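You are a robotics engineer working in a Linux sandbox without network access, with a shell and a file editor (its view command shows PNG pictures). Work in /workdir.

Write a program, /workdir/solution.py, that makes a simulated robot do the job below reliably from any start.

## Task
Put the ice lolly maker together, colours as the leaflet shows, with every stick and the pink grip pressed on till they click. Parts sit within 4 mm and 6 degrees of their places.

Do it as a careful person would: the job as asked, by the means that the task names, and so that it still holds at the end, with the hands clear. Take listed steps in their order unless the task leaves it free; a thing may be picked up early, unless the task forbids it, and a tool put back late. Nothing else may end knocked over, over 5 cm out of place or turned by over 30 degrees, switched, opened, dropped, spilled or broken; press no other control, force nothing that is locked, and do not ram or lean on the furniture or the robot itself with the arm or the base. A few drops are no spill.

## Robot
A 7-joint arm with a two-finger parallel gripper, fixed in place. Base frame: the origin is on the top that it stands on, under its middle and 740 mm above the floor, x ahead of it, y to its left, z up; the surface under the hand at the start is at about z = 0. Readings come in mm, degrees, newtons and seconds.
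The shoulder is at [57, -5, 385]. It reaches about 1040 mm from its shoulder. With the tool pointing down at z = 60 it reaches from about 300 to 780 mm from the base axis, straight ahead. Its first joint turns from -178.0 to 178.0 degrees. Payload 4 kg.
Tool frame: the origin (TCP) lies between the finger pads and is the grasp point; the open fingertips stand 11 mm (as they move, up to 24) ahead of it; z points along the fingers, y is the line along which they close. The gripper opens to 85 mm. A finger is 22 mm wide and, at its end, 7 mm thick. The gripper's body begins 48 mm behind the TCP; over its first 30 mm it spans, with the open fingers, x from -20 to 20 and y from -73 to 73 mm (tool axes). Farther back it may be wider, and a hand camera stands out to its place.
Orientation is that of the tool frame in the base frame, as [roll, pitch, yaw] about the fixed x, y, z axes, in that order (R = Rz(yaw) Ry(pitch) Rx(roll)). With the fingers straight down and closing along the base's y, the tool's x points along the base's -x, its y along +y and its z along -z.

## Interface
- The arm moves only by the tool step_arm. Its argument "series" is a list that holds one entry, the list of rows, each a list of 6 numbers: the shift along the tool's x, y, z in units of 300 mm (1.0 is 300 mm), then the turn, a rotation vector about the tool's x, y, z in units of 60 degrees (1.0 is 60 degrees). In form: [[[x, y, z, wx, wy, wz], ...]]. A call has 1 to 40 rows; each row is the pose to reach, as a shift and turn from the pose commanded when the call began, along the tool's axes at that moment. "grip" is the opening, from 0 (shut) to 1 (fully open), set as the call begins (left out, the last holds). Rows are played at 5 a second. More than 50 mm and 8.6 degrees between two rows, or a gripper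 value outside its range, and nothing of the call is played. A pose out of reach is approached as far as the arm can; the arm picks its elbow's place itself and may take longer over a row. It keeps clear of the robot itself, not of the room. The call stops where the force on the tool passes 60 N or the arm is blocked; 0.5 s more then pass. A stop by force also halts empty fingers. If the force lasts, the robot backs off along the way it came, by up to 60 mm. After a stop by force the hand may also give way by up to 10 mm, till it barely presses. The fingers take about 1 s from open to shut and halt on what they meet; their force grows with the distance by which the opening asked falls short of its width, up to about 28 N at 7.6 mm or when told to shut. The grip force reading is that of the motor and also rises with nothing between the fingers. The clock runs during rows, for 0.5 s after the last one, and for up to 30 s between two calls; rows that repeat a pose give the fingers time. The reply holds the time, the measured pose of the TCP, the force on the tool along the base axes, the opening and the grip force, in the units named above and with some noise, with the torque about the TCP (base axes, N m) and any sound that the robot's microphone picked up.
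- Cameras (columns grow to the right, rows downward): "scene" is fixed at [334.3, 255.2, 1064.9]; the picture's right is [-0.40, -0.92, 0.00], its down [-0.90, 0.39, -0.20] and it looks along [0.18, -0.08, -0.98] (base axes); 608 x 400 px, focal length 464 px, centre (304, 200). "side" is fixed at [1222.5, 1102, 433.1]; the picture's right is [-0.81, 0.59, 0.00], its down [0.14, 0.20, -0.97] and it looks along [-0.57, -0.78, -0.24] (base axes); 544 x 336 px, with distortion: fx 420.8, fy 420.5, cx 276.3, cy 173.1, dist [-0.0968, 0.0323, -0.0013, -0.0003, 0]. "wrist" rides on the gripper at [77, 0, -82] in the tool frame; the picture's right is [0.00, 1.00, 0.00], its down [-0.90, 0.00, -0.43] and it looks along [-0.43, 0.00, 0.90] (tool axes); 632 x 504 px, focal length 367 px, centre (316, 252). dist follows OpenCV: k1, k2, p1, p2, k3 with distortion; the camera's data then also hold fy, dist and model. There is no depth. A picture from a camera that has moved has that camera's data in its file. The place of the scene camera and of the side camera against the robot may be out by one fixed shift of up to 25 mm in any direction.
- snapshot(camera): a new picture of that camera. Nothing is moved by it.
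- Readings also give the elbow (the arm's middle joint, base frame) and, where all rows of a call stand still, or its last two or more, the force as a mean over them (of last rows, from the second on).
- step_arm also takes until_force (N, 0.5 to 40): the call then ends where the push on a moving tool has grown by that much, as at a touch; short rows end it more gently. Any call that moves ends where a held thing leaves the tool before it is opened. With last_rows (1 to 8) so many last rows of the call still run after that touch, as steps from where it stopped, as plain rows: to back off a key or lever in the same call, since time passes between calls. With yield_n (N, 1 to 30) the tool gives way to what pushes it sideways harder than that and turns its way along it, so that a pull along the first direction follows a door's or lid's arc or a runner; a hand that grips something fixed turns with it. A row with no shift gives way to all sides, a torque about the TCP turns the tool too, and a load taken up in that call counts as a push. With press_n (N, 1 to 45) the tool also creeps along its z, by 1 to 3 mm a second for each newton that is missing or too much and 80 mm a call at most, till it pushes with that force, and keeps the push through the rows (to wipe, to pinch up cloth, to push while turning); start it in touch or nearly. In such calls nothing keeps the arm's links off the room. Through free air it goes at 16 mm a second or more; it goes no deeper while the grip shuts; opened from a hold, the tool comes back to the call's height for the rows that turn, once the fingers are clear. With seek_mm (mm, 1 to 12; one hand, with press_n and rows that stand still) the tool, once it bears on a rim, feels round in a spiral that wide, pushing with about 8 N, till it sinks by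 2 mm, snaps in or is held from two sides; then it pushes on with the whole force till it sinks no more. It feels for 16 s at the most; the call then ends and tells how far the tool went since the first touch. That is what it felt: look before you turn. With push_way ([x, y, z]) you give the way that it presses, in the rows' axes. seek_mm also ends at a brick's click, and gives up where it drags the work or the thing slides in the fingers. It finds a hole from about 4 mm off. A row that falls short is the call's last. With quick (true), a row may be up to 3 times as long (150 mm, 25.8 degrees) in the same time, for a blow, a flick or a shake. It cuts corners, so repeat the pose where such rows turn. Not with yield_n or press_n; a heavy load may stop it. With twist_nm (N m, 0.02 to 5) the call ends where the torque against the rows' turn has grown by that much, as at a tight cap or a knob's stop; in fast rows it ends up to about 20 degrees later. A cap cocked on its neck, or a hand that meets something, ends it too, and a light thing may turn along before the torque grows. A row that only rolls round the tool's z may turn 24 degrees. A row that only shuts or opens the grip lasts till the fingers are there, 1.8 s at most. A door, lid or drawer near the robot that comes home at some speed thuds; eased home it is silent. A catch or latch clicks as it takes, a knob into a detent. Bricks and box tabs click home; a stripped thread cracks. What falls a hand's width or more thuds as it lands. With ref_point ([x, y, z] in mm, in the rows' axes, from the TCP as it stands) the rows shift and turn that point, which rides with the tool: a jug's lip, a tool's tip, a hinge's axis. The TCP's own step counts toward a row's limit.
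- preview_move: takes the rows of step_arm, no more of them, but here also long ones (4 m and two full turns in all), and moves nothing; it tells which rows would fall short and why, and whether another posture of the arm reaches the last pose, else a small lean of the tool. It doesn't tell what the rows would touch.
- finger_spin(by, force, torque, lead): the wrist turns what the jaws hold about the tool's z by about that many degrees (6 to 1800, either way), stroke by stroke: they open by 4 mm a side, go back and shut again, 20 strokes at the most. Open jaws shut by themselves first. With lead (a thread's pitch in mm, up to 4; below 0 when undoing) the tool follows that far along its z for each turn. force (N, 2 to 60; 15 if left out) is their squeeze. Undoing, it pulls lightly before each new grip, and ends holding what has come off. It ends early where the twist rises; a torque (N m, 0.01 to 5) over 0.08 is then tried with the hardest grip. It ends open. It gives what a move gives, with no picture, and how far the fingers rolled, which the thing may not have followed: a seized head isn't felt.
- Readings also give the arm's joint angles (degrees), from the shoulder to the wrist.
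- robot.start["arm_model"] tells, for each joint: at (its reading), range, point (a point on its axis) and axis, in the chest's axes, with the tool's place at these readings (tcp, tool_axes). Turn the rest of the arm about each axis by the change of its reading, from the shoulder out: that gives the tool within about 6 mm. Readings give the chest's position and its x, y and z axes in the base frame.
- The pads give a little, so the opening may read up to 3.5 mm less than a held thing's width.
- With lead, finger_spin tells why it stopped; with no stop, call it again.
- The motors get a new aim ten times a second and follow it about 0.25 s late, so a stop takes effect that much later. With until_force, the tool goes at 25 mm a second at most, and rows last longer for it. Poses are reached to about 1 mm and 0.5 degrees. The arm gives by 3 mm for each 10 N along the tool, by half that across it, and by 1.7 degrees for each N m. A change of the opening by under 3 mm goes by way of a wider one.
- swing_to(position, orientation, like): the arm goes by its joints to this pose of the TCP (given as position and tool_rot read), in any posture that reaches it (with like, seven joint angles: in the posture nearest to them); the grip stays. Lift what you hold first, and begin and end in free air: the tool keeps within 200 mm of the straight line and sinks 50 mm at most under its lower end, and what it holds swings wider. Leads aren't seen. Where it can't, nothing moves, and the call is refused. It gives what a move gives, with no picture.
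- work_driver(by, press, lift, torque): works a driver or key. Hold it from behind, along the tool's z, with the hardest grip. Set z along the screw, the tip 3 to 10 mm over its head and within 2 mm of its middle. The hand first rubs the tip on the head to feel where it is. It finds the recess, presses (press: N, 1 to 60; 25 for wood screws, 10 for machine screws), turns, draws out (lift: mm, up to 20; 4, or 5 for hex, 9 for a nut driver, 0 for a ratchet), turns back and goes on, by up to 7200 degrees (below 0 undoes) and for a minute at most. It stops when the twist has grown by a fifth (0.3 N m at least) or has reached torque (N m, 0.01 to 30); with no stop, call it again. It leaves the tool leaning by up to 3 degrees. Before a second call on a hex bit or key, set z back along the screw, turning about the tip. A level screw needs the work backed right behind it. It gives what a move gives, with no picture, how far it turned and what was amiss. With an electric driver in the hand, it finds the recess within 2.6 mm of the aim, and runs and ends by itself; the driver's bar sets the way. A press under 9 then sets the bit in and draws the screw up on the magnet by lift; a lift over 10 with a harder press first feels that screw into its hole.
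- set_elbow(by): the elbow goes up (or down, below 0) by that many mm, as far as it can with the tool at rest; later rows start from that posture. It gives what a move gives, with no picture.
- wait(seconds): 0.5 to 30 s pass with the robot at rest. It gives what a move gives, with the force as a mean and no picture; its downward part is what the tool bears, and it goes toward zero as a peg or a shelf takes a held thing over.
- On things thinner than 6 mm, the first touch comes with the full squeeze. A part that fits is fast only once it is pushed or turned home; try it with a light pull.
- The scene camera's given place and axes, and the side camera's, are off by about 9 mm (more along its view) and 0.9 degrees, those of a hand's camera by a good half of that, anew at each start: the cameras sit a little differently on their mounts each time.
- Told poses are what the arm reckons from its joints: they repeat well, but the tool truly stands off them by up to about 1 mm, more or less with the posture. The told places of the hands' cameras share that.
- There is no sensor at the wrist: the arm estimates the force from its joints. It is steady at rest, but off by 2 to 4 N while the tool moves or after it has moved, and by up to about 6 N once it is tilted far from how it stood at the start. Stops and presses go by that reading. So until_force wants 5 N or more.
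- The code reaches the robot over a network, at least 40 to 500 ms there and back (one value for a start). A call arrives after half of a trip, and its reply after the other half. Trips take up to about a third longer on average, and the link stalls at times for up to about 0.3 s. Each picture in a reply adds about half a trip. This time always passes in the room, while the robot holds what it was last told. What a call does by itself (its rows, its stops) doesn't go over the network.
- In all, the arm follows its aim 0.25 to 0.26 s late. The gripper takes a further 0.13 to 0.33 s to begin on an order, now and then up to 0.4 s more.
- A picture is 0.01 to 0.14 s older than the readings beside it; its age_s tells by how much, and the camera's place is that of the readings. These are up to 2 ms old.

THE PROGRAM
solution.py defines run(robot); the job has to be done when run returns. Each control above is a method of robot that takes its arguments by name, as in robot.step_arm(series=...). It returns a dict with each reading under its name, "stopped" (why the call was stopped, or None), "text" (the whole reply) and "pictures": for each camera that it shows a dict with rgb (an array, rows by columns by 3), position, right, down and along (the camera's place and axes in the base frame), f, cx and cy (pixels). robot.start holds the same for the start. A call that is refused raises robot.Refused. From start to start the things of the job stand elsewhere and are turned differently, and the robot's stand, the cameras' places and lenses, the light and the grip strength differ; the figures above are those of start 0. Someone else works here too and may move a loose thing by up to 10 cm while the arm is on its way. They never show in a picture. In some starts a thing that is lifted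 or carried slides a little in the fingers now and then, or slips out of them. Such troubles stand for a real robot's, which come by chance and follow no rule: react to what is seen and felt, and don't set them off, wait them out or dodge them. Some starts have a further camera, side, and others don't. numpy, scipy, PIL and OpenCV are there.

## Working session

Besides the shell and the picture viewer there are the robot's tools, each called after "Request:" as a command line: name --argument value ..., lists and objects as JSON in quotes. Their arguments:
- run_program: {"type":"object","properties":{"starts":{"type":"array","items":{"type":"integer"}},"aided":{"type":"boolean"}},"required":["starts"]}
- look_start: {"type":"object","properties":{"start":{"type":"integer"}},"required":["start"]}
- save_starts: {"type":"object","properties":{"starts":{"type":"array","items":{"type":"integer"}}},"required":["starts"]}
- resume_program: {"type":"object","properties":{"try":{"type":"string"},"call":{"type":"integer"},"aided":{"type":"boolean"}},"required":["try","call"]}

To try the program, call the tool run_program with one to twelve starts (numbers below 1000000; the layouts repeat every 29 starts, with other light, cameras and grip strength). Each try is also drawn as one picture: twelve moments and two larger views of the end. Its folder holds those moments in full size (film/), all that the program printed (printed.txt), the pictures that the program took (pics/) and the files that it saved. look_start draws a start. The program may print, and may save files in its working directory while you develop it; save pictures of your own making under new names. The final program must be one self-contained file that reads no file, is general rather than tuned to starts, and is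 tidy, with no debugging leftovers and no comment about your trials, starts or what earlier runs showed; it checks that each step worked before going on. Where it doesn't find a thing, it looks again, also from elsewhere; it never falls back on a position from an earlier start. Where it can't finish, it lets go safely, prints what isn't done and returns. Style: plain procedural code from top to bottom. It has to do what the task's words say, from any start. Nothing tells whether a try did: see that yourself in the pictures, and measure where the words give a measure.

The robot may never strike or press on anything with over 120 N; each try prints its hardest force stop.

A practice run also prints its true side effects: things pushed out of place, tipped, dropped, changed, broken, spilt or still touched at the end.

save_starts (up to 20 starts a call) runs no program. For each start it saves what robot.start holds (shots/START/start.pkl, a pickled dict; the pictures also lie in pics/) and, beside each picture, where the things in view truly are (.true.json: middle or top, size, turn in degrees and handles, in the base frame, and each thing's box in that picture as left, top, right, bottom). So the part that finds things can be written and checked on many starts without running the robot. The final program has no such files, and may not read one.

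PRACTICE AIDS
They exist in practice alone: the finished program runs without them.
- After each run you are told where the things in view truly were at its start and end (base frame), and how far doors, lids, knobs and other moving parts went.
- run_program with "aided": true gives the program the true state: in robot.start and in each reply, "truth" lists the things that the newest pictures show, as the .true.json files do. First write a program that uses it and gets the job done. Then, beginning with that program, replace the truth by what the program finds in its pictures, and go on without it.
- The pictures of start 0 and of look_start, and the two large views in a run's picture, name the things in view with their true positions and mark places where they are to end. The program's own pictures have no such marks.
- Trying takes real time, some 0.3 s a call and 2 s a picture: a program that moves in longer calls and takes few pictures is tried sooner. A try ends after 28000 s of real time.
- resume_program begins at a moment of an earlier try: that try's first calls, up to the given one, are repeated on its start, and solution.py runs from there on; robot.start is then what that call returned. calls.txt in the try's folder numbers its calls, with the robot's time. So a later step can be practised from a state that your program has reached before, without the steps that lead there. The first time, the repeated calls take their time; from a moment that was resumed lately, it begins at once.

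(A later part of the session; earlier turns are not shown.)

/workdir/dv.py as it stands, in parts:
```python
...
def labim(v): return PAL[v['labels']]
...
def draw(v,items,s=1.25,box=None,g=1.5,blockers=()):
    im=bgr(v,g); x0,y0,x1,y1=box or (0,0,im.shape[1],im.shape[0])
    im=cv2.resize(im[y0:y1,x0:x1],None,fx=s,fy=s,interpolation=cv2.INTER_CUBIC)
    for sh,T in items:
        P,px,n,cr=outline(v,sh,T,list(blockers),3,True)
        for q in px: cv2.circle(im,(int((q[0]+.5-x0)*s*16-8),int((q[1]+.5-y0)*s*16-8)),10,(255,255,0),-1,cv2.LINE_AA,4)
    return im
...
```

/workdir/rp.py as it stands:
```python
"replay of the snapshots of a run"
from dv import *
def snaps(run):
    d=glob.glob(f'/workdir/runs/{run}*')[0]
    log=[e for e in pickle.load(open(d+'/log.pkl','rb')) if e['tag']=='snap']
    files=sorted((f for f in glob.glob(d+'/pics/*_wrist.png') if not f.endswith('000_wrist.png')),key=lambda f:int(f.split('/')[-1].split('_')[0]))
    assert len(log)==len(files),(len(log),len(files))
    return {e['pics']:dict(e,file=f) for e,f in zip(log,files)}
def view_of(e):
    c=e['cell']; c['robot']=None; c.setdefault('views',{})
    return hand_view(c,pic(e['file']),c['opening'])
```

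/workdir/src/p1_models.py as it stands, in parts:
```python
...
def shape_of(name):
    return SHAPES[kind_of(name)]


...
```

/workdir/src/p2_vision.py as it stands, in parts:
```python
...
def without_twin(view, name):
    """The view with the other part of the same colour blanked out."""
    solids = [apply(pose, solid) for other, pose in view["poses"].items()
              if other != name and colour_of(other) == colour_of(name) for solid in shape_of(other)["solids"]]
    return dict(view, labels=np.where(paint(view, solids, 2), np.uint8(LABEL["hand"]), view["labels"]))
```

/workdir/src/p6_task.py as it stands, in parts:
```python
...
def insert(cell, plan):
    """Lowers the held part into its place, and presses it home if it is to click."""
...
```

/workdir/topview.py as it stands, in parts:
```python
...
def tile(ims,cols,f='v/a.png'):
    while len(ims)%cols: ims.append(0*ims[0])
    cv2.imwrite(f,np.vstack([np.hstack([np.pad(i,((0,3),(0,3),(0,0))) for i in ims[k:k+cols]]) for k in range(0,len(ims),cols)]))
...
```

Request:
run_program --starts '[0,1,2,5,8,23]' --aided true

```text
start 0: the program ran to its end; ended at 766 s after 352 calls; force stops 0; side effects: none; picture: runs/012_start0/film.png
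truly, at the start (base frame, mm): pale blue deck plate middle [779.0, 348.0, 33.0], turned -45.0 degrees; red lolly mould middle [502.0, -10.0, 60.0], turned -121.0 degrees; orange lolly mould middle [636.0, 325.0, 60.0], turned -45.0 degrees; yellow lolly mould middle [704.0, 166.0, 60.0], turned -45.0 degrees; green lolly mould middle [693.0, 269.0, 60.0], turned -45.0 degrees; blue lolly mould middle [750.0, 212.0, 60.0], turned -45.0 degrees; purple lolly mould middle [623.0, 132.0, 60.0], turned -77.0 degrees; red lolly stick middle [556.0, 48.0, 36.0], turned 74.0 degrees; orange lolly stick middle [460.0, -64.0, 74.0], turned -135.0 degrees; yellow lolly stick middle [361.0, 35.0, 74.0], turned -135.0 degrees; green lolly stick middle [369.0, -176.0, 36.0], turned -133.0 degrees; blue lolly stick middle [301.0, -25.0, 74.0], turned -135.0 degrees; purple lolly stick middle [410.0, -14.0, 74.0], turned -135.0 degrees; pink carrying grip middle [307.0, -205.0, 48.0], turned 179.0 degrees; walnut drying board middle [527.0, 117.0, 40.0], turned -135.0 degrees; white lolly stand middle [488.0, 155.0, 82.0], turned -135.0 degrees
truly, at the end (base frame, mm): pale blue deck plate middle [487.0, 157.0, 105.0], turned -135.0 degrees; red lolly mould middle [409.0, 141.0, 68.0], turned 45.0 degrees; orange lolly mould middle [457.0, 188.0, 68.0], turned -136.0 degrees; yellow lolly mould middle [504.0, 234.0, 68.0], turned 44.0 degrees; green lolly mould middle [469.0, 80.0, 68.0], turned -135.0 degrees; blue lolly mould middle [516.0, 126.0, 68.0], turned -136.0 degrees; purple lolly mould middle [564.0, 173.0, 68.0], turned 45.0 degrees; red lolly stick middle [409.0, 141.0, 103.0], turned 45.0 degrees; orange lolly stick middle [457.0, 188.0, 102.0], turned 44.0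 degrees; yellow lolly stick middle [504.0, 234.0, 102.0], turned 43.0 degrees; green lolly stick middle [470.0, 80.0, 102.0], turned -135.0 degrees; blue lolly stick middle [516.0, 126.0, 102.0], turned -136.0 degrees; purple lolly stick middle [563.0, 173.0, 103.0], turned 45.0 degrees; pink carrying grip middle [487.0, 156.0, 146.0], turned -135.0 degrees; white lolly stand middle [487.0, 156.0, 82.0], turned -135.0 degrees; walnut drying board middle [527.0, 117.0, 40.0], turned -135.0 degrees
green stick: no clear way for the arm
green stick: no clear way for the arm
green stick: no clear way for the arm
t 765.9 real 1242 cpu 71

start 1: the program ran to its end; ended at 427 s after 187 calls; force stops 0; side effects: il stick orange is still touched; picture: runs/012_start1/film.png
truly, at the start (base frame, mm): pale blue deck plate middle [314.0, -785.0, 33.0], turned 43.0 degrees; red lolly mould middle [280.0, -590.0, 60.0], turned -135.0 degrees; orange lolly mould middle [121.0, -661.0, 60.0], turned 67.0 degrees; yellow lolly mould middle [166.0, -704.0, 60.0], turned -135.0 degrees; green lolly mould middle [269.0, -693.0, 60.0], turned -135.0 degrees; blue lolly mould middle [212.0, -749.0, 60.0], turned -135.0 degrees; purple lolly mould middle [223.0, -647.0, 60.0], turned -135.0 degrees; red lolly stick middle [-74.0, -350.0, 74.0], turned 135.0 degrees; orange lolly stick middle [-22.0, -553.0, 36.0], turned 55.0 degrees; yellow lolly stick middle [91.0, -334.0, 36.0], turned -124.0 degrees; green lolly stick middle [-73.0, -212.0, 36.0], turned 162.0 degrees; blue lolly stick middle [73.0, -604.0, 36.0], turned 84.0 degrees; purple lolly stick middle [7.0, -507.0, 34.0], turned 120.0 degrees; pink carrying grip middle [-179.0, -308.0,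 48.0], turned -83.0 degrees; lolly leaflet middle [-67.0, -764.0, 133.0], turned 126.0 degrees; walnut drying board middle [117.0, -527.0, 40.0], turned 135.0 degrees
truly, at the end (base frame, mm): pale blue deck plate middle [156.0, -489.0, 105.0], turned -45.0 degrees; red lolly mould middle [138.0, -412.0, 68.0], turned -45.0 degrees; orange lolly mould middle [187.0, -459.0, 68.0], turned -45.0 degrees; yellow lolly mould middle [232.0, -505.0, 68.0], turned -45.0 degrees; green lolly mould middle [78.0, -474.0, 68.0], turned -45.0 degrees; blue lolly mould middle [125.0, -520.0, 68.0], turned -45.0 degrees; purple lolly mould middle [173.0, -566.0, 68.0], turned 135.0 degrees; red lolly stick middle [139.0, -413.0, 102.0], turned -45.0 degrees; orange lolly stick middle [188.0, -458.0, 174.0], turned -46.0 degrees; yellow lolly stick middle [91.0, -334.0, 36.0], turned -124.0 degrees; green lolly stick middle [-73.0, -212.0, 36.0], turned 162.0 degrees; blue lolly stick middle [73.0, -604.0, 36.0], turned 84.0 degrees; purple lolly stick middle [7.0, -507.0, 34.0], turned 120.0 degrees; pink carrying grip middle [-179.0, -308.0, 48.0], turned -83.0 degrees; white lolly stand middle [155.0, -488.0, 82.0], turned 135.0 degrees; walnut drying board middle [117.0, -527.0, 40.0], turned 135.0 degrees
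orange stick: the orange mould isn't where it was

    ~~~~^^^^^^^^^^^^^^^
  File "solution.py", line 1818, in run
    install(cell, name)
    ~~~~~~~^^^^^^^^^^^^
  File "solution.py", line 1792, in install
    deliver(cell, name)
    ~~~~~~~^^^^^^^^^^^^
  File "solution.py", line 1859, in g
    r = f(*a, **k)
  File "solution.py", line 1752, in deliver
    plan = best_of(putting(cell, name, shifted(place_of(cell, name), UP), grasp, 0.5))
                                               ~~~~~~~~^^^^^^^^^^^^
  File "solution.py", line 1404, in place_of
    return cell["poses"][base] @ seat
           ~~~~~~~~~~~~~^^^^^^
KeyError: 'orange mould'

t 426.7 real 569 cpu 29

start 2: the program ran to its end; ended at 1290 s after 564 calls; force stops 0; side effects: il stick orange is still touched; picture: runs/012_start2/film.png
truly, at the start (base frame, mm): pale blue deck plate middle [779.0, 348.0, 33.0], turned -45.0 degrees; red lolly mould middle [590.0, 279.0, 60.0], turned -45.0 degrees; orange lolly mould middle [636.0, 325.0, 60.0], turned -45.0 degrees; yellow lolly mould middle [704.0, 166.0, 60.0], turned -45.0 degrees; green lolly mould middle [611.0, 35.0, 60.0], turned -146.0 degrees; blue lolly mould middle [644.0, 124.0, 60.0], turned 85.0 degrees; purple lolly mould middle [647.0, 223.0, 60.0], turned -45.0 degrees; red lolly stick middle [578.0, 87.0, 36.0], turned 21.0 degrees; orange lolly stick middle [460.0, -64.0, 74.0], turned -135.0 degrees; yellow lolly stick middle [361.0, 35.0, 74.0], turned -135.0 degrees; green lolly stick middle [313.0, -154.0, 36.0], turned 139.0 degrees; blue lolly stick middle [222.0, -107.0, 36.0], turned -15.0 degrees; purple lolly stick middle [362.0, -180.0, 36.0], turned -179.0 degrees; pink carrying grip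 middle [267.0, 10.0, 48.0], turned -142.0 degrees; white lolly stand middle [488.0, 155.0, 82.0], turned -135.0 degrees; walnut drying board middle [527.0, 117.0, 40.0], turned -135.0 degrees
truly, at the end (base frame, mm): pale blue deck plate middle [488.0, 154.0, 105.0], turned 45.0 degrees; red lolly mould middle [564.0, 171.0, 68.0], turned 45.0 degrees; orange lolly mould middle [514.0, 121.0, 134.0], turned 46.0 degrees; yellow lolly mould middle [473.0, 77.0, 68.0], turned -135.0 degrees; green lolly mould middle [503.0, 231.0, 68.0], turned -134.0 degrees; blue lolly mould middle [457.0, 184.0, 68.0], turned -135.0 degrees; purple lolly mould middle [410.0, 137.0, 68.0], turned 45.0 degrees; red lolly stick middle [565.0, 171.0, 102.0], turned 44.0 degrees; orange lolly stick middle [516.0, 122.0, 169.0], turned -134.0 degrees; yellow lolly stick middle [361.0, 35.0, 74.0], turned -135.0 degrees; green lolly stick middle [313.0, -154.0, 36.0], turned 139.0 degrees; blue lolly stick middle [222.0, -107.0, 36.0], turned -15.0 degrees; purple lolly stick middle [362.0, -180.0, 36.0], turned -179.0 degrees; pink carrying grip middle [267.0, 10.0, 48.0], turned -142.0 degrees; white lolly stand middle [488.0, 155.0, 82.0], turned -135.0 degrees; walnut drying board middle [527.0, 117.0, 40.0], turned -135.0 degrees
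orange stick: the orange stick isn't where it was
orange stick: the orange stick is nowhere to be seen
orange stick: the orange stick is nowhere to be seen
orange stick: the orange stick is nowhere to be seen
orange stick: the orange stick is nowhere to be seen
orange stick: the orange stick is nowhere to be seen
orange stick: the orange mould isn't where it was
Stopped: the orange stick won't go in its place
t 1289.5 real 1683 cpu 146

start 5: the program ran to its end; ended at 832 s after 395 calls; force stops 0; side effects: none; picture: runs/012_start5/film.png
truly, at the start (base frame, mm): pale blue deck plate middle [709.0, 277.0, 33.0], turned -45.0 degrees; red lolly mould middle [520.0, 208.0, 60.0], turned -45.0 degrees; orange lolly mould middle [467.0, -23.0, 60.0], turned -58.0 degrees; yellow lolly mould middle [548.0, 313.0, 60.0], turned 35.0 degrees; green lolly mould middle [622.0, 198.0, 60.0], turned -45.0 degrees; blue lolly mould middle [611.0, 35.0, 60.0], turned -61.0 degrees; purple lolly mould middle [535.0, 62.0, 60.0], turned -149.0 degrees; red lolly stick middle [225.0, -278.0, 36.0], turned 147.0 degrees; orange lolly stick middle [389.0, -134.0, 74.0], turned -135.0 degrees; yellow lolly stick middle [230.0, -207.0, 36.0], turned -41.0 degrees; green lolly stick middle [170.0, -131.0, 36.0], turned 122.0 degrees; blue lolly stick middle [230.0, -96.0, 74.0], turned -135.0 degrees; purple lolly stick middle [339.0, -85.0, 74.0], turned -135.0 degrees; pink carrying grip middle [300.0, -257.0, 48.0], turned 125.0 degrees; lolly leaflet middle [620.0, -204.0, 133.0], turned -128.0 degrees; walnut drying board middle [456.0, 46.0, 40.0], turned -135.0 degrees
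truly, at the end (base frame, mm): pale blue deck plate middle [417.0, 83.0, 105.0], turned 45.0 degrees; red lolly mould middle [494.0, 99.0, 68.0], turned 46.0 degrees; orange lolly mould middle [447.0, 52.0, 68.0], turned -135.0 degrees; yellow lolly mould middle [402.0, 5.0, 68.0], turned -135.0 degrees; green lolly mould middle [434.0, 160.0, 68.0], turned 45.0 degrees; blue lolly mould middle [387.0, 112.0, 68.0], turned -135.0 degrees; purple lolly mould middle [340.0, 65.0, 68.0], turned -135.0 degrees; red lolly stick middle [494.0, 99.0, 102.0], turned -134.0 degrees; orange lolly stick middle [448.0, 52.0, 102.0], turned -136.0 degrees; yellow lolly stick middle [402.0, 5.0, 101.0], turned -135.0 degrees; green lolly stick middle [433.0, 159.0, 102.0], turned 45.0 degrees; blue lolly stick middle [387.0, 112.0, 102.0], turned 45.0 degrees; purple lolly stick middle [340.0, 65.0, 102.0], turned 45.0 degrees; pink carrying grip middle [417.0, 84.0, 146.0], turned -135.0 degrees; white lolly stand middle [417.0, 84.0, 82.0], turned -135.0 degrees; walnut drying board middle [456.0, 46.0, 40.0], turned -135.0 degrees
pale deck: the arm stopped on its way: the held thing left the tool; the commanded pose is now the measured one
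pale deck: the pale deck has slipped out of the fingers
red stick: the red stick isn't where it was
green stick: the arm stopped on its way: the held thing left the tool; the commanded pose is now the measured one
green stick: the green stick has slipped out of the fingers
t 832.3 real 1375 cpu 66

start 8: the program ran to its end; ended at 62 s after 23 calls; force stops 0; side effects: il deck is still touched; picture: runs/012_start8/film.png
truly, at the start (base frame, mm): pale blue deck plate middle [218.0, 214.0, 33.0], turned 45.0 degrees; red lolly mould middle [286.0, 25.0, 60.0], turned 45.0 degrees; orange lolly mould middle [240.0, 71.0, 60.0], turned 45.0 degrees; yellow lolly mould middle [400.0, 138.0, 60.0], turned 45.0 degrees; green lolly mould middle [297.0, 127.0, 60.0], turned 45.0 degrees; blue lolly mould middle [354.0, 184.0, 60.0], turned 45.0 degrees; purple lolly mould middle [343.0, 81.0, 60.0], turned 45.0 degrees; red lolly stick middle [640.0, -216.0, 74.0], turned -45.0 degrees; orange lolly stick middle [518.0, 58.0, 36.0], turned 48.0 degrees; yellow lolly stick middle [664.0, -322.0, 36.0], turned -9.0 degrees; green lolly stick middle [563.0, -69.0, 34.0], turned -51.0 degrees; blue lolly stick middle [607.0, 34.0, 28.0], turned 118.0 degrees; purple lolly stick middle [421.0, 76.0, 36.0], turned 61.0 degrees; pink carrying grip middle [785.0, -235.0, 48.0], turned 9.0 degrees; lolly leaflet middle [639.0, 182.0, 133.0], turned -53.0 degrees; walnut drying board middle [449.0, -39.0, 40.0], turned -45.0 degrees
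truly, at the end (base frame, mm): pale blue deck plate middle [219.0, 213.0, 104.0], turned 46.0 degrees; red lolly mould middle [286.0, 25.0, 60.0], turned 45.0 degrees; orange lolly mould middle [240.0, 71.0, 60.0], turned 45.0 degrees; yellow lolly mould middle [400.0, 138.0, 60.0], turned 45.0 degrees; green lolly mould middle [297.0, 127.0, 60.0], turned 45.0 degrees; blue lolly mould middle [354.0, 184.0, 60.0], turned 45.0 degrees; purple lolly mould middle [343.0, 81.0, 60.0], turned 45.0 degrees; red lolly stick middle [640.0, -216.0, 74.0], turned -45.0 degrees; orange lolly stick middle [518.0, 58.0, 36.0], turned 48.0 degrees; yellow lolly stick middle [664.0, -322.0, 36.0], turned -9.0 degrees; green lolly stick middle [563.0, -69.0, 34.0], turned -51.0 degrees; blue lolly stick middle [607.0, 34.0, 28.0], turned 118.0 degrees; purple lolly stick middle [421.0, 76.0, 36.0], turned 61.0 degrees; pink carrying grip middle [785.0, -235.0, 48.0], turned 9.0 degrees; white lolly stand middle [410.0, -78.0, 82.0], turned -45.0 degrees; walnut drying board middle [449.0, -39.0, 40.0], turned -45.0 degrees
pale deck: no clear way for the arm
pale deck: no clear way for the arm
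pale deck: no clear way for the arm
pale deck: no clear way for the arm
pale deck: no clear way for the arm
pale deck: no clear way for the arm
pale deck: no clear way for the arm
Stopped: the pale deck won't go in its place
t 61.2 real 59 cpu 12

start 23: the program ran to its end; ended at 57 s after 22 calls; force stops 0; side effects: il deck is still touched; picture: runs/012_start23/film.png
truly, at the start (base frame, mm): pale blue deck plate middle [147.0, 284.0, 33.0], turned 45.0 degrees; red lolly mould middle [216.0, 95.0, 60.0], turned 45.0 degrees; orange lolly mould middle [170.0, 141.0, 60.0], turned 45.0 degrees; yellow lolly mould middle [388.0, 91.0, 60.0], turned -53.0 degrees; green lolly mould middle [226.0, 198.0, 60.0], turned 45.0 degrees; blue lolly mould middle [450.0, 40.0, 60.0], turned -113.0 degrees; purple lolly mould middle [384.0, 170.0, 60.0], turned 125.0 degrees; red lolly stick middle [569.0, -145.0, 74.0], turned -45.0 degrees; orange lolly stick middle [559.0, -35.0, 74.0], turned -45.0 degrees; yellow lolly stick middle [575.0, -248.0, 36.0], turned 126.0 degrees; green lolly stick middle [512.0, 19.0, 36.0], turned 155.0 degrees; blue lolly stick middle [520.0, -194.0, 74.0], turned -45.0 degrees; purple lolly stick middle [509.0, -85.0, 74.0], turned -45.0 degrees; pink carrying grip middle [675.0, -213.0, 48.0], turned 120.0 degrees; white lolly stand middle [339.0, -7.0, 82.0], turned -45.0 degrees; walnut drying board middle [378.0, 32.0, 40.0], turned -45.0 degrees
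truly, at the end (base frame, mm): pale blue deck plate middle [148.0, 285.0, 99.0], turned 44.0 degrees; red lolly mould middle [216.0, 95.0, 60.0], turned 45.0 degrees; orange lolly mould middle [170.0, 141.0, 60.0], turned 45.0 degrees; yellow lolly mould middle [388.0, 91.0, 60.0], turned -53.0 degrees; green lolly mould middle [226.0, 198.0, 60.0], turned 45.0 degrees; blue lolly mould middle [450.0, 40.0, 60.0], turned -113.0 degrees; purple lolly mould middle [384.0, 170.0, 60.0], turned 125.0 degrees; red lolly stick middle [569.0, -145.0, 74.0], turned -45.0 degrees; orange lolly stick middle [559.0, -35.0, 74.0], turned -45.0 degrees; yellow lolly stick middle [575.0, -248.0, 36.0], turned 126.0 degrees; green lolly stick middle [512.0, 19.0, 36.0], turned 155.0 degrees; blue lolly stick middle [520.0, -194.0, 74.0], turned -45.0 degrees; purple lolly stick middle [509.0, -85.0, 74.0], turned -45.0 degrees; pink carrying grip middle [675.0, -213.0, 48.0], turned 120.0 degrees; white lolly stand middle [339.0, -7.0, 82.0], turned -45.0 degrees; walnut drying board middle [378.0, 32.0, 40.0], turned -45.0 degrees
pale deck: no clear way for the arm
pale deck: no clear way for the arm
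pale deck: no clear way for the arm
pale deck: no clear way for the arm
pale deck: no clear way for the arm
pale deck: no clear way for the arm
pale deck: no clear way for the arm
Stopped: the pale deck won't go in its place
t 56.6 real 67 cpu 11
```

```bash
cd /workdir; grep -v "TROUBLE in \(insert\|deliver\|pick\)" runs/012_start5/log.txt | cut -c1-170 | sed 's/; the commanded pos[a-z ]*//; s/the force on the tool changed by as much as was asked/FORCE/' | head -150
```

```text
[   28 c12 p6] stock; missing [] [6.5, 1.7, -1.6, -0.6, -0.7, -0.2]
[   28 c12 p6] PICK pale deck tilt 0 w40.0 lean 0 skew 0 world 0 gap 18 cost 0.0 slide 0 
[   44 c15 p7]   update pale deck [0.9, 0.2] 4 [748.0, 2.0] err [-0.6, -1.6, 0.8] dtilt 0.1
[   56 c22 p8]   hold pale deck op 40.0 merit 1.12 [0.7, -0.3, 0.4, 0.0, 0.2, 0.0] [378.0, 7.0] err [-0.4, -1.3, 1.6] dtilt 0.1
[   56 c22 p8]  insert 0.0
[   58 c24 p8]    ! swing_to the held thing left the tool[]  [-0.3, -1.5, 1.5]
[   58 c24 p8]  TROUBLE in travel the arm stopped on its way: the held thing left the tool
[   58 c24 p8]  SEARCH pale deck
[   64 c29 p11]   examine pale deck True err [0.5, -1.4, 1.1] dtilt 0.0
[   64 c29 p11]  found pale deck tilt 0 err [0.5, -1.4, 1.1] dtilt 0.0
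[   64 c29 p11] PICK pale deck tilt 0 w40.0 lean 8 skew 0 world 8 gap 18 cost 0.4 slide 0 
[   80 c32 p12]   update pale deck [0.2, 0.3] 3 [726.0, 4.0] err [0.6, -1.1, 1.1] dtilt 0.3
[   92 c39 p13]   hold pale deck op 40.0 merit 1.02 [-1.1, -0.2, 0.6, -0.0, -0.0, 0.2] [391.0, 11.0] err [0.4, -0.8, 0.7] dtilt 0.3
[   92 c39 p13]  insert 0.0
[  101 c43 p14]   hold pale deck op 40.0 merit 1.10 [0.0, -0.2, -0.0, -0.1, -0.0, -0.0] [389.0, 11.0] err [-0.6, -0.1, 0.8] dtilt 0.2
[  108 c46 p14]   release force [-0.2, 0.1, 0.3]
[  111 c49 p15]   rest pale deck tilt 0 [1.1, 0.2] 1 err [-0.2, -1.4, 0.6] dtilt 0.2
[  111 c49 p15] PICK red mould tilt 0 w27.7 lean 0 skew 0 world 0 gap 18 cost 1.1 slide 0 
[  116 c52 p16]   update red mould [0.1, 0.2] 4 [127.0, 2.0] err [-0.4, -0.7, 0.6] dtilt 0.3
[  128 c59 p17]   hold red mould op 27.6 merit 0.95 [-0.9, -0.2, 0.4, 0.2, -0.6, 0.1] [100.0, 18.0] err [-0.7, -0.3, 0.7] dtilt 0.3
[  128 c59 p17]  insert 0.8
[  136 c62 p18]   hold red mould op 27.6 merit 0.97 [0.2, 0.1, -0.3, 0.4, 0.2, 0.2] [53.0, 55.0] err [-0.6, -1.9, 0.6] dtilt -0.6
[  136 c62 p18]   update pale deck [0.2, 0.1] 2 [451.0, 10.0] err [-0.2, -1.6, 0.8] dtilt 0.3
[  144 c65 p18]   release force [0.2, -1.0, 0.7]
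[  147 c68 p19]   rest red mould tilt 1 [0.9, 0.4] 1 err [0.5, -1.4, 1.1] dtilt 0.6
[  147 c68 p19] PICK orange mould tilt 0 w27.7 lean 8 skew 0 world 8 gap 18 cost 4.6 slide 0 
[  153 c71 p20]   update orange mould [0.4, 0.1] 4 [175.0, 9.0] err [-0.2, -0.8, 1.0] dtilt 0.1
[  165 c78 p21]   hold orange mould op 27.6 merit 1.04 [0.7, -0.2, 0.4, -0.4, -0.5, -0.3] [135.0, 1.0] err [0.4, -1.2, 0.6] dtilt 0.6
[  165 c78 p21]  insert 2.1
[  171 c81 p22]   hold orange mould op 27.6 merit 1.01 [-0.1, 0.0, 0.2, 0.2, -0.0, 0.2] [109.0, 30.0] err [-0.8, -2.2, 1.1] dtilt -0.8
[  171 c81 p22]   update pale deck [0.2, 0.0] 3 [607.0, 10.0] err [-0.1, -1.7, 0.9] dtilt 0.4
[  180 c84 p22]   release force [-0.1, -0.3, 1.0]
[  183 c87 p23]   rest orange mould tilt 1 [0.8, 1.3] 1 err [-0.4, -0.6, 1.6] dtilt 1.0
[  183 c87 p23] PICK yellow mould tilt 0 w27.7 lean 0 skew 0 world 0 gap 18 cost 1.1 slide 0 
[  187 c90 p24]   update yellow mould [0.5, 0.5] 4 [163.0, 4.0] err [0.1, -1.3, 0.9] dtilt 0.0
[  199 c97 p25]   hold yellow mould op 27.6 merit 1.01 [0.6, -0.0, 0.1, 0.8, -0.3, 0.4] [103.0, 17.0] err [0.3, -2.0, 0.9] dtilt -0.2
[  199 c97 p25]  insert 1.0
[  208 c100 p26]   hold yellow mould op 27.6 merit 1.03 [-0.1, -0.2, 0.1, -0.2, -0.2, -0.4] [98.0, 25.0] err [0.4, -0.3, -0.2] dtilt 0.4
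[  208 c100 p26]   update pale deck [0.2, 0.1] 4 [377.0, 32.0] err [0.1, -0.6, 0.9] dtilt 0.3
[  217 c103 p26]    ! step_arm stopped in row 5: FORCE[]  [0.4, 0.1, 0.7]
[  217 c103 p26]   release force [0.4, 0.1, 0.7]
[  220 c106 p27]   rest yellow mould tilt 0 [1.3, 0.6] 1 err [-0.4, -1.1, 1.4] dtilt 0.3
[  220 c106 p27] PICK green mould tilt 0 w27.7 lean 0 skew 0 world 0 gap 18 cost 1.1 slide 0 
[  226 c109 p28]   update green mould [0.2, 0.3] 3 [127.0, 2.0] err [0.1, -1.3, 0.7] dtilt 0.1
[  238 c116 p29]   hold green mould op 27.6 merit 0.99 [-0.6, -0.1, 0.0, 0.7, -0.4, 0.2] [94.0, 26.0] err [-1.0, -1.1, 1.0] dtilt -0.2
[  238 c116 p29]  insert 1.0
[  245 c119 p30]   hold green mould op 27.6 merit 0.97 [-0.1, -0.1, 0.2, -0.4, -0.3, -0.2] [85.0, 25.0] err [-0.1, -2.2, 0.3] dtilt 0.8
[  245 c119 p30]   update pale deck [0.1, 0.1] 4 [333.0, 80.0] err [0.1, -0.7, 0.9] dtilt 0.2
[  254 c122 p30]   release force [0.7, -1.9, 0.9]
[  257 c125 p31]   rest green mould tilt 0 [0.7, 0.3] 1 err [-0.1, -1.2, 1.0] dtilt 0.4
[  257 c125 p31] PICK blue mould tilt 0 w50.1 lean 0 skew 0 world 0 gap 18 cost 4.5 slide 0 
[  261 c128 p32]   update blue mould [0.3, 0.3] 4 [129.0, 51.0] err [-0.4, -1.2, 1.0] dtilt 0.2
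[  273 c135 p33]   hold blue mould op 49.9 merit 1.03 [1.3, -0.1, 0.7, 0.0, -0.8, 0.4] [122.0, 34.0] err [-0.6, -1.9, 1.4] dtilt 0.7
[  273 c135 p33]  insert 2.3
[  280 c138 p34]   hold blue mould op 49.9 merit 1.00 [-0.2, -0.0, 0.3, -0.1, 0.0, -0.1] [95.0, 55.0] err [-0.7, -0.6, 0.9] dtilt -0.7
[  280 c138 p34]   update pale deck [0.3, 0.2] 4 [546.0, 33.0] err [0.0, -0.9, 0.8] dtilt 0.1
[  289 c141 p34]   release force [0.5, 0.0, 2.5]
[  292 c144 p35]   rest blue mould tilt 0 [1.3, 0.5] 1 err [-0.9, -0.7, 0.9] dtilt 0.4
[  292 c144 p35] PICK purple mould tilt 0 w27.7 lean 8 skew 0 world 8 gap 18 cost 3.9 slide 0 
[  299 c147 p36]   update purple mould [0.1, 0.3] 4 [176.0, 4.0] err [-0.8, -1.3, 0.9] dtilt 0.3
[  312 c154 p37]   hold purple mould op 27.6 merit 1.02 [1.3, -0.1, -0.2, 0.7, 0.1, 0.0] [136.0, 0.0] err [0.3, -1.3, 1.0] dtilt -0.4
[  312 c154 p37]  insert 0.1
[  316 c158 p38]   hold purple mould op 27.6 merit 1.01 [-0.1, -0.0, 0.3, -0.1, -0.3, -0.2] [82.0, 33.0] err [-0.4, -1.7, 0.6] dtilt 0.5
[  316 c158 p38]   update pale deck [0.1, 0.0] 4 [434.0, 90.0] err [0.0, -1.0, 0.8] dtilt 0.2
[  325 c161 p38]   release force [-0.4, -0.1, 1.4]
[  328 c164 p39]   rest purple mould tilt 0 [1.0, 0.5] 1 err [0.3, -1.1, 1.1] dtilt 0.4
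[  328 c164 p39] PICK red stick tilt 102 w12.4 lean 120 skew 0 world 18 gap 18 cost 5.2 slide 0 STAGE
[  339 c168 p40]   update red stick [1.0, 3.5] 3 [197.0, 5.0] err [-0.5, -0.5, 1.0] dtilt 0.1
[  351 c175 p41]   hold red stick op 12.0 merit 0.83 [-3.8, -0.5, 4.6, 0.4, -0.5, 0.4] [25.0, 6.0] err [2.3, 2.5, -1.9] dtilt -0.5
[  351 c175 p41]  set_down 3.2 tilt 102 [-211.0, -300.0, 17.0]
[  361 c179 p42]   hold red stick op 12.0 merit 0.79 [1.0, -0.1, -2.1, 0.4, -0.4, 0.4] [35.0, 0.0] err [-1.6, 1.1, -0.2] dtilt -0.8
[  370 c182 p42]   release force [-0.6, 0.2, 1.1]
[  373 c185 p43]   rest red stick tilt 103 [337.7, 103.8] 1 err [-0.8, -0.2, 0.7] dtilt 1.5
[  375 c187 p44]   examine red stick True err [0.2, -1.0, 1.3] dtilt 0.7
[  375 c187 p44] PICK red stick tilt 103 w24.3 lean 40 skew 0 world 63 gap 18 cost 2.7 slide 0 
[  387 c190 p45]  TROUBLE in update the red stick isn't where it was
[  387 c190 p45]  SEARCH red stick
[  399 c195 p48]   examine red stick True err [-0.2, -0.8, -0.1] dtilt 0.7
[  399 c195 p48]  found red stick tilt 103 err [-0.2, -0.8, -0.1] dtilt 0.7
[  399 c195 p48] PICK red stick tilt 103 w24.3 lean 56 skew 0 world 47 gap 18 cost 4.1 slide 0 
[  417 c199 p49]   update red stick [0.3, 0.8] 3 [234.0, 2.0] err [-0.3, -0.7, -0.3] dtilt 0.6
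[  429 c206 p50]   hold red stick op 24.0 merit 1.05 [-0.1, -0.2, -0.6, 0.5, 0.3, 0.4] [181.0, 10.0] err [-0.2, -0.5, -0.2] dtilt 0.8
[  429 c206 p50]  insert 0.7
[  441 c210 p51]   hold red stick op 24.0 merit 1.02 [-0.1, 0.1, 0.1, 0.1, -0.0, -0.1] [180.0, 13.0] err [-0.0, -1.0, 0.6] dtilt 0.5
[  441 c210 p51]   update red mould [0.9, 0.8] 2 [66.0, 16.0] err [-0.5, -1.7, 0.7] dtilt 0.3
[  451 c213 p51]    ! step_arm None ['heard: snap']  [-1.2, -0.2, 9.8]
[  451 c213 p51]   release force [-1.2, -0.2, 9.8]
[  455 c216 p52]   rest red stick tilt 0 [0.5, 0.6] 1 err [-0.8, -0.8, 0.1] dtilt -0.8
[  455 c216 p52] PICK orange stick tilt 0 w12.0 lean 0 skew 0 world 0 gap 18 cost 0.0 slide 0 
[  464 c219 p53]   update orange stick [0.5, 0.2] 4 [145.0, 0.0] err [-0.2, -1.4, 0.7] dtilt 0.4
[  475 c226 p54]   hold orange stick op 12.0 merit 0.96 [-0.6, -0.2, -0.0, -0.4, -0.2, -0.2] [64.0, 0.0] err [-0.4, -0.2, 0.7] dtilt 0.4
[  475 c226 p54]  insert 0.0
[  480 c230 p55]   hold orange stick op 12.0 merit 0.89 [0.4, 0.1, -0.1, 0.8, -0.0, 0.1] [38.0, 0.0] err [-0.5, -0.8, 0.9] dtilt -0.7
[  480 c230 p55]   update orange mould [0.9, 0.9] 2 [56.0, 7.0] err [-0.9, -0.9, 0.9] dtilt 0.9
[  489 c233 p55]    ! step_arm None ['heard: snap']  [-2.5, 0.4, 11.4]
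[  489 c233 p55]   release force [-2.5, 0.4, 11.4]
[  492 c236 p56]   rest orange stick tilt 0 [0.8, 0.9] 0 err [0.2, -0.8, 0.6] dtilt -0.7
[  492 c236 p56] PICK yellow stick tilt 103 w24.3 lean 32 skew 0 world 71 gap 18 cost 3.2 slide 12 
[  516 c241 p57]   update yellow stick [0.1, 3.8] 3 [168.0, 66.0] err [-0.4, -2.9, 0.6] dtilt 0.2
[  528 c248 p58]   hold yellow stick op 24.0 merit 1.03 [0.5, -0.2, 5.3, 0.4, -30.9, 0.2] [120.0, 12.0] err [-0.5, -1.6, -0.1] dtilt 0.4
[  528 c248 p58]  insert 0.0
[  551 c257 p59]   hold yellow stick op 24.0 merit 1.00 [-0.4, 0.2, 1.4, 0.0, -6.9, -0.1] [87.0, 0.0] err [-0.3, -0.7, 1.5] dtilt -0.3
[  551 c257 p59]  insert 0.0
[  563 c261 p60]   hold yellow stick op 24.0 merit 0.90 [0.0, -0.1, -0.3, -0.4, 0.2, -0.1] [46.0, 0.0] err [-0.5, -1.5, 1.1] dtilt -0.4
[  563 c261 p60]   update yellow mould [0.3, 0.4] 2 [64.0, 22.0] err [-0.2, -0.4, 1.4] dtilt 0.1
[  573 c264 p60]    ! step_arm None ['heard: snap']  [0.9, 0.3, 13.3]
[  573 c264 p60]   release force [0.9, 0.3, 13.3]
[  576 c267 p61]   rest yellow stick tilt 1 [0.7, 0.6] 0 err [0.2, -0.7, 1.5] dtilt 0.6
[  576 c267 p61] PICK green stick tilt 102 w12.4 lean 96 skew 26 world 25 gap 18 cost 9.1 slide 28 STAGE
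[  585 c270 p62]   update green stick [0.2, 0.7] 4 [222.0, 4.0] err [-0.3, -0.3, 0.9] dtilt 0.4
[  598 c277 p63]   hold green stick op 12.4 merit 0.88 [-3.2, 1.5, 6.3, 24.0, -3.6, -0.7] [47.0, 4.0] err [1.5, 2.2, -5.0] dtilt -3.2
[  598 c277 p63]  set_down 2.9 tilt 102 [-209.0, -300.0, 17.0]
[  609 c281 p64]   hold green stick op 12.0 merit 0.94 [3.0, -0.0, -6.9, -1.0, 3.6, -0.6] [47.0, 0.0] err [0.7, -0.8, 2.0] dtilt 0.6
[  609 c281 p64]  set_down 2.8 tilt 102 [-209.0, -300.0, 17.0]
[  610 c283 p65]   hold green stick op 12.0 merit 0.94 [0.3, 0.1, -0.5, 0.2, 0.3, -0.0] [48.0, 0.0] err [0.7, -0.8, 1.9] dtilt 1.0
[  617 c286 p65]   release force [2.1, -0.7, 3.9]
[  619 c289 p66]   rest green stick tilt 103 [269.7, 103.2] 1 err [0.5, -0.9, 1.6] dtilt 0.9
[  622 c291 p67]   examine green stick True err [0.4, -0.9, 1.3] dtilt 0.8
[  622 c291 p67] PICK green stick tilt 103 w24.3 lean 72 skew 0 world 31 gap 18 cost 2.7 slide 0 
[  626 c294 p68]   update green stick [0.2, 0.2] 3 [284.0, 8.0] err [0.3, -0.9, 1.1] dtilt 0.8
[  638 c301 p69]   hold green stick op 24.0 merit 1.05 [-0.3, -0.2, -0.5, 0.2, -0.3, -0.1] [215.0, 3.0] err [-0.5, -0.2, 1.0] dtilt 0.4
[  638 c301 p69]  insert 1.1
[  646 c302 p69]    ! swing_to the held thing left the tool[]  [0.0, -1.9, 0.5]
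[  646 c302 p69]  TROUBLE in travel the arm stopped on its way: the held thing left the tool
[  646 c302 p69]  SEARCH green stick
[  652 c307 p72]   examine green stick True err [0.5, -1.5, 1.3] dtilt 0.6
[  652 c307 p72]  found green stick tilt 103 err [0.5, -1.5, 1.3] dtilt 0.6
[  652 c307 p72] PICK green stick tilt 103 w24.3 lean 80 skew 0 world 23 gap 18 cost 3.2 slide 0 
[  660 c310 p73]   update green stick [0.9, 0.9] 3 [280.0, 6.0] err [-0.2, -1.7, 0.7] dtilt 0.7
[  672 c317 p74]   hold green stick op 24.0 merit 1.06 [1.0, -0.2, 1.6, -0.1, -5.4, 0.2] [214.0, 4.0] err [-0.2, -1.7, 1.1] dtilt -0.5
[  672 c317 p74]  insert 1.2
[  681 c321 p75]   hold green stick op 24.0 merit 1.04 [0.0, -0.0, 0.0, -0.5, 0.1, -0.2] [171.0, 48.0] err [0.3, 0.3, 0.7] dtilt 0.5
[  681 c321 p75]   update green mould [0.5, 0.3] 2 [82.0, 0.0] err [1.1, -0.7, 0.8] dtilt 0.1
[  690 c324 p75]    ! step_arm None ['heard: snap']  [-0.7, -0.6, 11.4]
[  690 c324 p75]   release force [-0.7, -0.6, 11.4]
[  693 c327 p76]   rest green stick tilt 1 [2.4, 0.8] 1 err [1.5, -1.6, 0.9] dtilt 0.5
[  693 c327 p76] PICK blue stick tilt 0 w24.3 lean 16 skew 0 world 16 gap 18 cost 0.4 slide 0 
[  704 c331 p77]   update blue stick [0.3, 0.2] 4 [155.0, 0.0] err [-0.7, -0.6, 0.3] dtilt 0.1
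[  715 c338 p78]   hold blue stick op 24.0 merit 1.03 [-0.1, 0.0, -0.3, -0.2, -0.1, -0.9] [153.0, 0.0] err [-0.6, -1.7, 1.7] dtilt 0.3
[  715 c338 p78]  insert 0.0
[  723 c342 p79]   hold blue stick op 24.0 merit 1.04 [2.9, 0.0, -2.7, 0.3, -5.1, 1.0] [141.0, 0.0] err [-0.1, -0.1, 3.8] dtilt 3.7
[  723 c342 p79]  insert 0.0
[  726 c346 p80]   hold blue stick op 24.0 merit 1.02 [0.1, -0.2, -0.1, -0.3, -0.1, -0.1] [131.0, 3.0] err [0.2, -0.6, 3.5] dtilt -4.4
[  726 c346 p80]   update blue mould [1.0, 1.0] 2 [91.0, 49.0] err [0.1, -1.0, 1.6] dtilt 0.8
[  736 c349 p80]    ! step_arm None ['heard: snap']  [-2.0, -1.0, 17.0]
[  736 c349 p80]   release force [-2.0, -1.0, 17.0]
[  739 c352 p81]   rest blue stick tilt 1 [1.8, 1.7] 1 err [0.0, -1.4, 0.8] dtilt -0.1
[  739 c352 p81] PICK purple stick tilt 0 w12.0 lean 0 skew 0 world 0 gap 18 cost 0.0 slide 0 
[  756 c356 p82]   update purple stick [0.3, 0.2] 4 [144.0, 2.0] err [0.3, -0.8, 0.4] dtilt 0.3
[  767 c363 p83]   hold purple stick op 12.0 merit 0.94 [-0.6, -0.1, -0.3, 0.7, 0.5, 0.5] [62.0, 5.0] err [-0.4, -1.3, 1.5] dtilt 0.8
```

```bash
cd /workdir && cat > lg.sh <<'EOF'
#!/bin/sh
# lg.sh run from to : compact log between two sim times
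awk -v a=${2:-0} -v b=${3:-99999} '{t=substr($0,2,5)+0} t>=a && t<=b' runs/$1/log.txt | grep -v "TROUBLE in \(insert\|deliver\|pick\)\|release force" | sed 's/; the commanded pos[a-z ]*//; s/the force on the tool changed by as much as was asked/FORCE/; s/\.0\([],]\)/\1/g; s/, /,/g; s/  */ /g' | cut -c1-170
EOF
chmod +x lg.sh; ./lg.sh 012_start1 340 427 | head -14; echo; ./lg.sh 012_start2 340 520 | head -24; echo; ./lg.sh 012_start2 1150 | tail -12; echo; grep -B3 -A2 "no clear" runs/012_start0/log.txt | grep -v "TROUBLE in pick"| cut -c1-170; ./lg.sh 012_start8 | head -6;  ./lg.sh 012_start23 | head -6
```

```text
[ 340 c148 p34] rest purple mould tilt 1 [1.1,1.3] 1 err [0.3,-0.1,-0.3] dtilt 1.0
[ 340 c148 p34] PICK red stick tilt 1 w12.0 lean 0 skew 0 world 1 gap 18 cost 0.0 slide 0 
[ 347 c151 p35] update red stick [0.2,0.3] 4 [146,0] err [-0.1,-0.7,-0.7] dtilt 0.4
[ 359 c158 p36] hold red stick op 11.9 merit 0.96 [0.6,-0.2,-0.5,0.2,-0.1,-0.2] [65,0] err [0.7,-0.6,0] dtilt 0.6
[ 359 c158 p36] insert 0.0
[ 370 c162 p37] hold red stick op 11.9 merit 0.88 [0,-0.1,-0,0.1,-0.3,0.3] [39,5] err [-0.3,-0.8,0.5] dtilt 0.2
[ 370 c162 p37] update red mould [0.1,0.5] 2 [45,4] err [-0.1,0.8,-0.8] dtilt 1.4
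[ 382 c165 p37] ! step_arm None ['heard: snap'] [0.1,0.7,13.1]
[ 385 c168 p38] rest red stick tilt 2 [0.2,0.2] 0 err [-0.6,-0.1,-1.3] dtilt 0.6
[ 385 c168 p38] PICK orange stick tilt 102 w24.3 lean 72 skew 0 world 31 gap 18 cost 3.2 slide 0 
[ 393 c172 p39] update orange stick [0.2,3] 4 [209,13] err [0.2,-1.1,0.4] dtilt 0.7
[ 405 c179 p40] hold orange stick op 24.1 merit 0.80 [-5.4,0,9.2,-0.3,-2,0.1] [65,38] err [-6.9,4.5,-3.3] dtilt 2.8
[ 405 c179 p40] insert 1.2
[ 423 c183 p41] hold orange stick op 24.1 merit 0.92 [2,0.6,-2.8,0.9,-3,0.6] [68,4] err [-1.4,-1.3,-5.4] dtilt 0.0

[ 347 c146 p34] rest purple mould tilt 1 [0.9,0.9] 1 err [-0.4,0.3,0] dtilt 0.9
[ 347 c146 p34] PICK red stick tilt 102 w24.3 lean 64 skew 0 world 38 gap 18 cost 7.4 slide 0 
[ 358 c150 p35] update red stick [0.3,0.2] 4 [273,4] err [-0.3,-0.1,0.7] dtilt 0.1
[ 372 c157 p36] hold red stick op 24.0 merit 1.04 [0.1,0.1,1.3,1.3,1,0.6] [196,5] err [0.1,-0.1,-0.2] dtilt 1.2
[ 372 c157 p36] insert 2.9
[ 385 c161 p37] hold red stick op 24.0 merit 1.03 [-0.1,0,0.1,-1,-0.8,-0.8] [228,6] err [0.2,-1.1,0.1] dtilt -0.6
[ 385 c161 p37] update red mould [0.5,1.1] 2 [80,5] err [-0.5,-0.2,0.2] dtilt 0.2
[ 395 c164 p37] ! step_arm None ['heard: snap'] [-1.3,-1.9,11.1]
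[ 399 c167 p38] rest red stick tilt 0 [2.9,0.5] 1 err [1.8,-2.1,-1.1] dtilt 0.2
[ 399 c167 p38] PICK orange stick tilt 0 w12.0 lean 0 skew 0 world 0 gap 18 cost 0.0 slide 0 
[ 413 c171 p39] update orange stick [0,0.2] 4 [144,0] err [-0.7,0.3,-0.3] dtilt 0.2
[ 426 c178 p40] hold orange stick op 12.0 merit 0.95 [0.4,0.1,-0.2,-0.7,0.2,-0.7] [67,3] err [-0.9,0.2,-0.2] dtilt 0.5
[ 426 c178 p40] insert 0.0
[ 431 c182 p41] hold orange stick op 12.0 merit 0.88 [-0,-0.2,0.1,-0.5,1.5,-0.2] [43,2] err [-2,-1,-0.3] dtilt 0.7
[ 431 c182 p41] update orange mould [0.3,1] 2 [62,2] err [-0.7,1.7,0.3] dtilt 1.9
[ 448 c187 p41] ! step_arm None ['heard: snap'] [-0.1,-2.6,1.7]
[ 450 c189 p42] rest orange stick tilt 2 [2.6,1.9] 0 err [0.3,-0.2,0.8] dtilt 0.4
[ 450 c189 p42] PICK orange stick tilt 2 w12.0 lean 0 skew 0 world 2 gap 18 cost 0.0 slide 0 
[ 455 c192 p43] TROUBLE in update the orange stick isn't where it was
[ 455 c192 p43] SEARCH orange stick
[ 478 c205 p50] examine orange stick False 
[ 485 c212 p50] TROUBLE in travel the arm finds no way: it found no way there; nothing moved
[ 485 c212 p50] TROUBLE in travel no clear way for the arm
[ 511 c226 p55] examine orange stick False 

[ 1219 c529 p189] TROUBLE in travel the arm finds no way: it found no way there; nothing moved
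[ 1219 c529 p189] TROUBLE in travel no clear way for the arm
[ 1245 c542 p194] examine orange stick False 
[ 1262 c549 p197] examine orange stick True err [0.5,-0.5,0.4] dtilt 0.4
[ 1262 c549 p197] found orange stick tilt 2 err [0.5,-0.5,0.4] dtilt 0.4
[ 1262 c549 p197] PICK orange stick tilt 2 w12.0 lean 0 skew 0 world 2 gap 18 cost 0.0 slide 0 
[ 1270 c553 p198] update orange stick [0,0] 2 [19,0] err [0.5,-0.5,0.4] dtilt 0.4
[ 1283 c560 p199] hold orange stick op 12.0 merit 0.88 [1.7,0.1,-0.3,-0.2,1.5,0.1] [41,7] err [1.2,0.4,-0.2] dtilt 1.7
[ 1283 c560 p199] insert 0.0
[ 1290 c564 p200] hold orange stick op 12.0 merit 0.86 [-1.3,-0.1,1.4,0,3.6,0.1] [37,8] err [1.2,0.6,-0.5] dtilt 4.4
[ 1290 c564 p200] TROUBLE in update the orange mould isn't where it was
[ 1290 c564 p200] END real 1683 cpu 146

[  519 c234 p51]   rest green stick tilt 110 [568.7, 111.2] 0 err [42.6, 9.8, 2.4] dtilt 0.2
[  526 c238 p53]   examine green stick True err [-0.5, 0.6, 0.7] dtilt 0.6
[  526 c238 p53] PICK green stick tilt 111 w12.0 lean 48 skew 0 world 63 gap 18 cost 1.8 slide 0 
[  529 c239 p53]  TROUBLE in travel no clear way for the arm
[  529 c239 p53] PICK green stick tilt 111 w12.0 lean 48 skew 0 world 63 gap 18 cost 4.8 slide 0 
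[  531 c240 p53]  TROUBLE in travel no clear way for the arm
[  531 c240 p53] PICK green stick tilt 111 w12.0 lean 48 skew 0 world 63 gap 18 cost 7.8 slide 0 
[  534 c241 p53]  TROUBLE in travel no clear way for the arm
[  534 c241 p53] PICK green stick tilt 111 w12.0 lean 64 skew 0 world 47 gap 18 cost 2.0 slide 0 STAGE
[  547 c245 p54]   update green stick [0.1, 0.2] 3 [144.0, 27.0] err [-0.6, 0.7, 0.5] dtilt 0.5
[ 33 c12 p6] stock; missing [] [4.7,4.5,6,0.3,-0.3,-0.3]
[ 33 c12 p6] PICK pale deck tilt 0 w22.2 lean 8 skew 0 world 8 gap 18 cost 0.7 slide 0 
[ 48 c16 p7] update pale deck [0.6,0.2] 4 [632,49] err [1.1,0.7,1.4] dtilt 0.4
[ 61 c23 p8] hold pale deck op 22.4 merit 1.10 [-1.9,1.2,1.2,-1.8,15,0.2] [437,12] err [0.1,0.2,1.9] dtilt 0.1
[ 61 c23 p8] insert 0.1
[ 61 c23 p8] TROUBLE in travel no clear way for the arm
[ 30 c12 p6] stock; missing [] [0.5,1.9,6.4,-0,-0.1,-0.3]
[ 30 c12 p6] PICK pale deck tilt 0 w40.0 lean 0 skew 0 world 0 gap 18 cost 0.0 slide 0 
[ 44 c15 p7] update pale deck [0.4,0.1] 4 [714,0] err [-0.1,0.4,1] dtilt 0.1
[ 57 c22 p8] hold pale deck op 42.0 merit 0.94 [-0.4,0.8,4,-9.4,10.7,0.3] [285,11] err [-0.1,-0.1,0.3] dtilt -0.2
[ 57 c22 p8] insert 0.6
[ 57 c22 p8] TROUBLE in travel no clear way for the arm
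```

```bash
cd /workdir && cat >> rp.py <<'EOF'
def held_after(S_,p):
    "the hold as it was fitted from picture p"
    e=S_[p]; n,h=e['cell']['held']
    if p+1 in S_ and S_[p+1]['cell']['held']: h=S_[p+1]['cell']['held'][1]
    return n,h
def holdpic(e,n,h,box=(206,130,426,400),s=1.2):
    v=view_of(e)
    a=draw(v,[(shape_of(n),v['tool']@h)],s,box); b=cv2.resize(labim(without_twin(v,n))[box[1]:box[3],box[0]:box[2]],a.shape[1::-1],interpolation=0)
    cv2.putText(a,f"{e['file'].split('/')[-3][4:]} p{e['pics']}",(3,14),0,.45,(255,255,255),1)
    return np.vstack([a,b])
EOF
cat > /tmp/a.py <<'EOF'
import sys; sys.path.insert(0,'/workdir')
from rp import *
from topview import tile
ims=[]
for run,ps in (('012_start1',(40,41)),('012_start5',(41,42,58,63,78,79,80)),('012_start2',(41,))):
    S_=snaps(run)
    for p in ps:
        ims.append(holdpic(S_[p],*held_after(S_,p)))
S_=snaps('012_start5')
for p in (43,44,45,46): print(p,S_[p]['truth'].get('red lolly stick'))
tile(ims,5)
EOF
python /tmp/a.py
```

```text
43 {'name': 'red lolly stick', 'centre': [400.0, 400.0, 16.0], 'size': [52.0, 29.0, 97.0], 'yaw': -119.0, 'tilt': 102, 'foot_top_z': [-8.0, 41.0]}
44 {'name': 'red lolly stick', 'centre': [400.0, 400.0, 16.0], 'size': [52.0, 29.0, 97.0], 'yaw': -119.0, 'tilt': 102, 'foot_top_z': [-8.0, 41.0]}
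45 {'name': 'red lolly stick', 'centre': [457.0, 381.0, 16.0], 'size': [52.0, 29.0, 97.0], 'yaw': -148.0, 'tilt': 102, 'foot_top_z': [-8.0, 41.0]}Traceback (most recent call last):
  File "/tmp/a.py", line 10, in <module>
    for p in (43,44,45,46): print(p,S_[p]['truth'].get('red lolly stick'))
                                    ~~^^^
KeyError: 46
```

View /workdir/v/a.png

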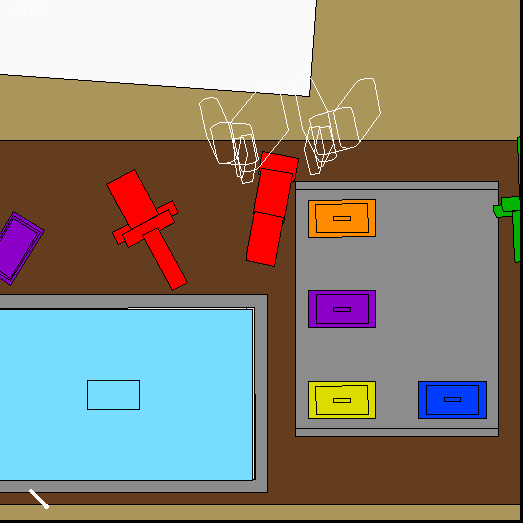

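```bash
cd /workdir && sed -i '/^for p in (43/d' /tmp/a.py && python /tmp/a.py
```

```text
(no output)
```

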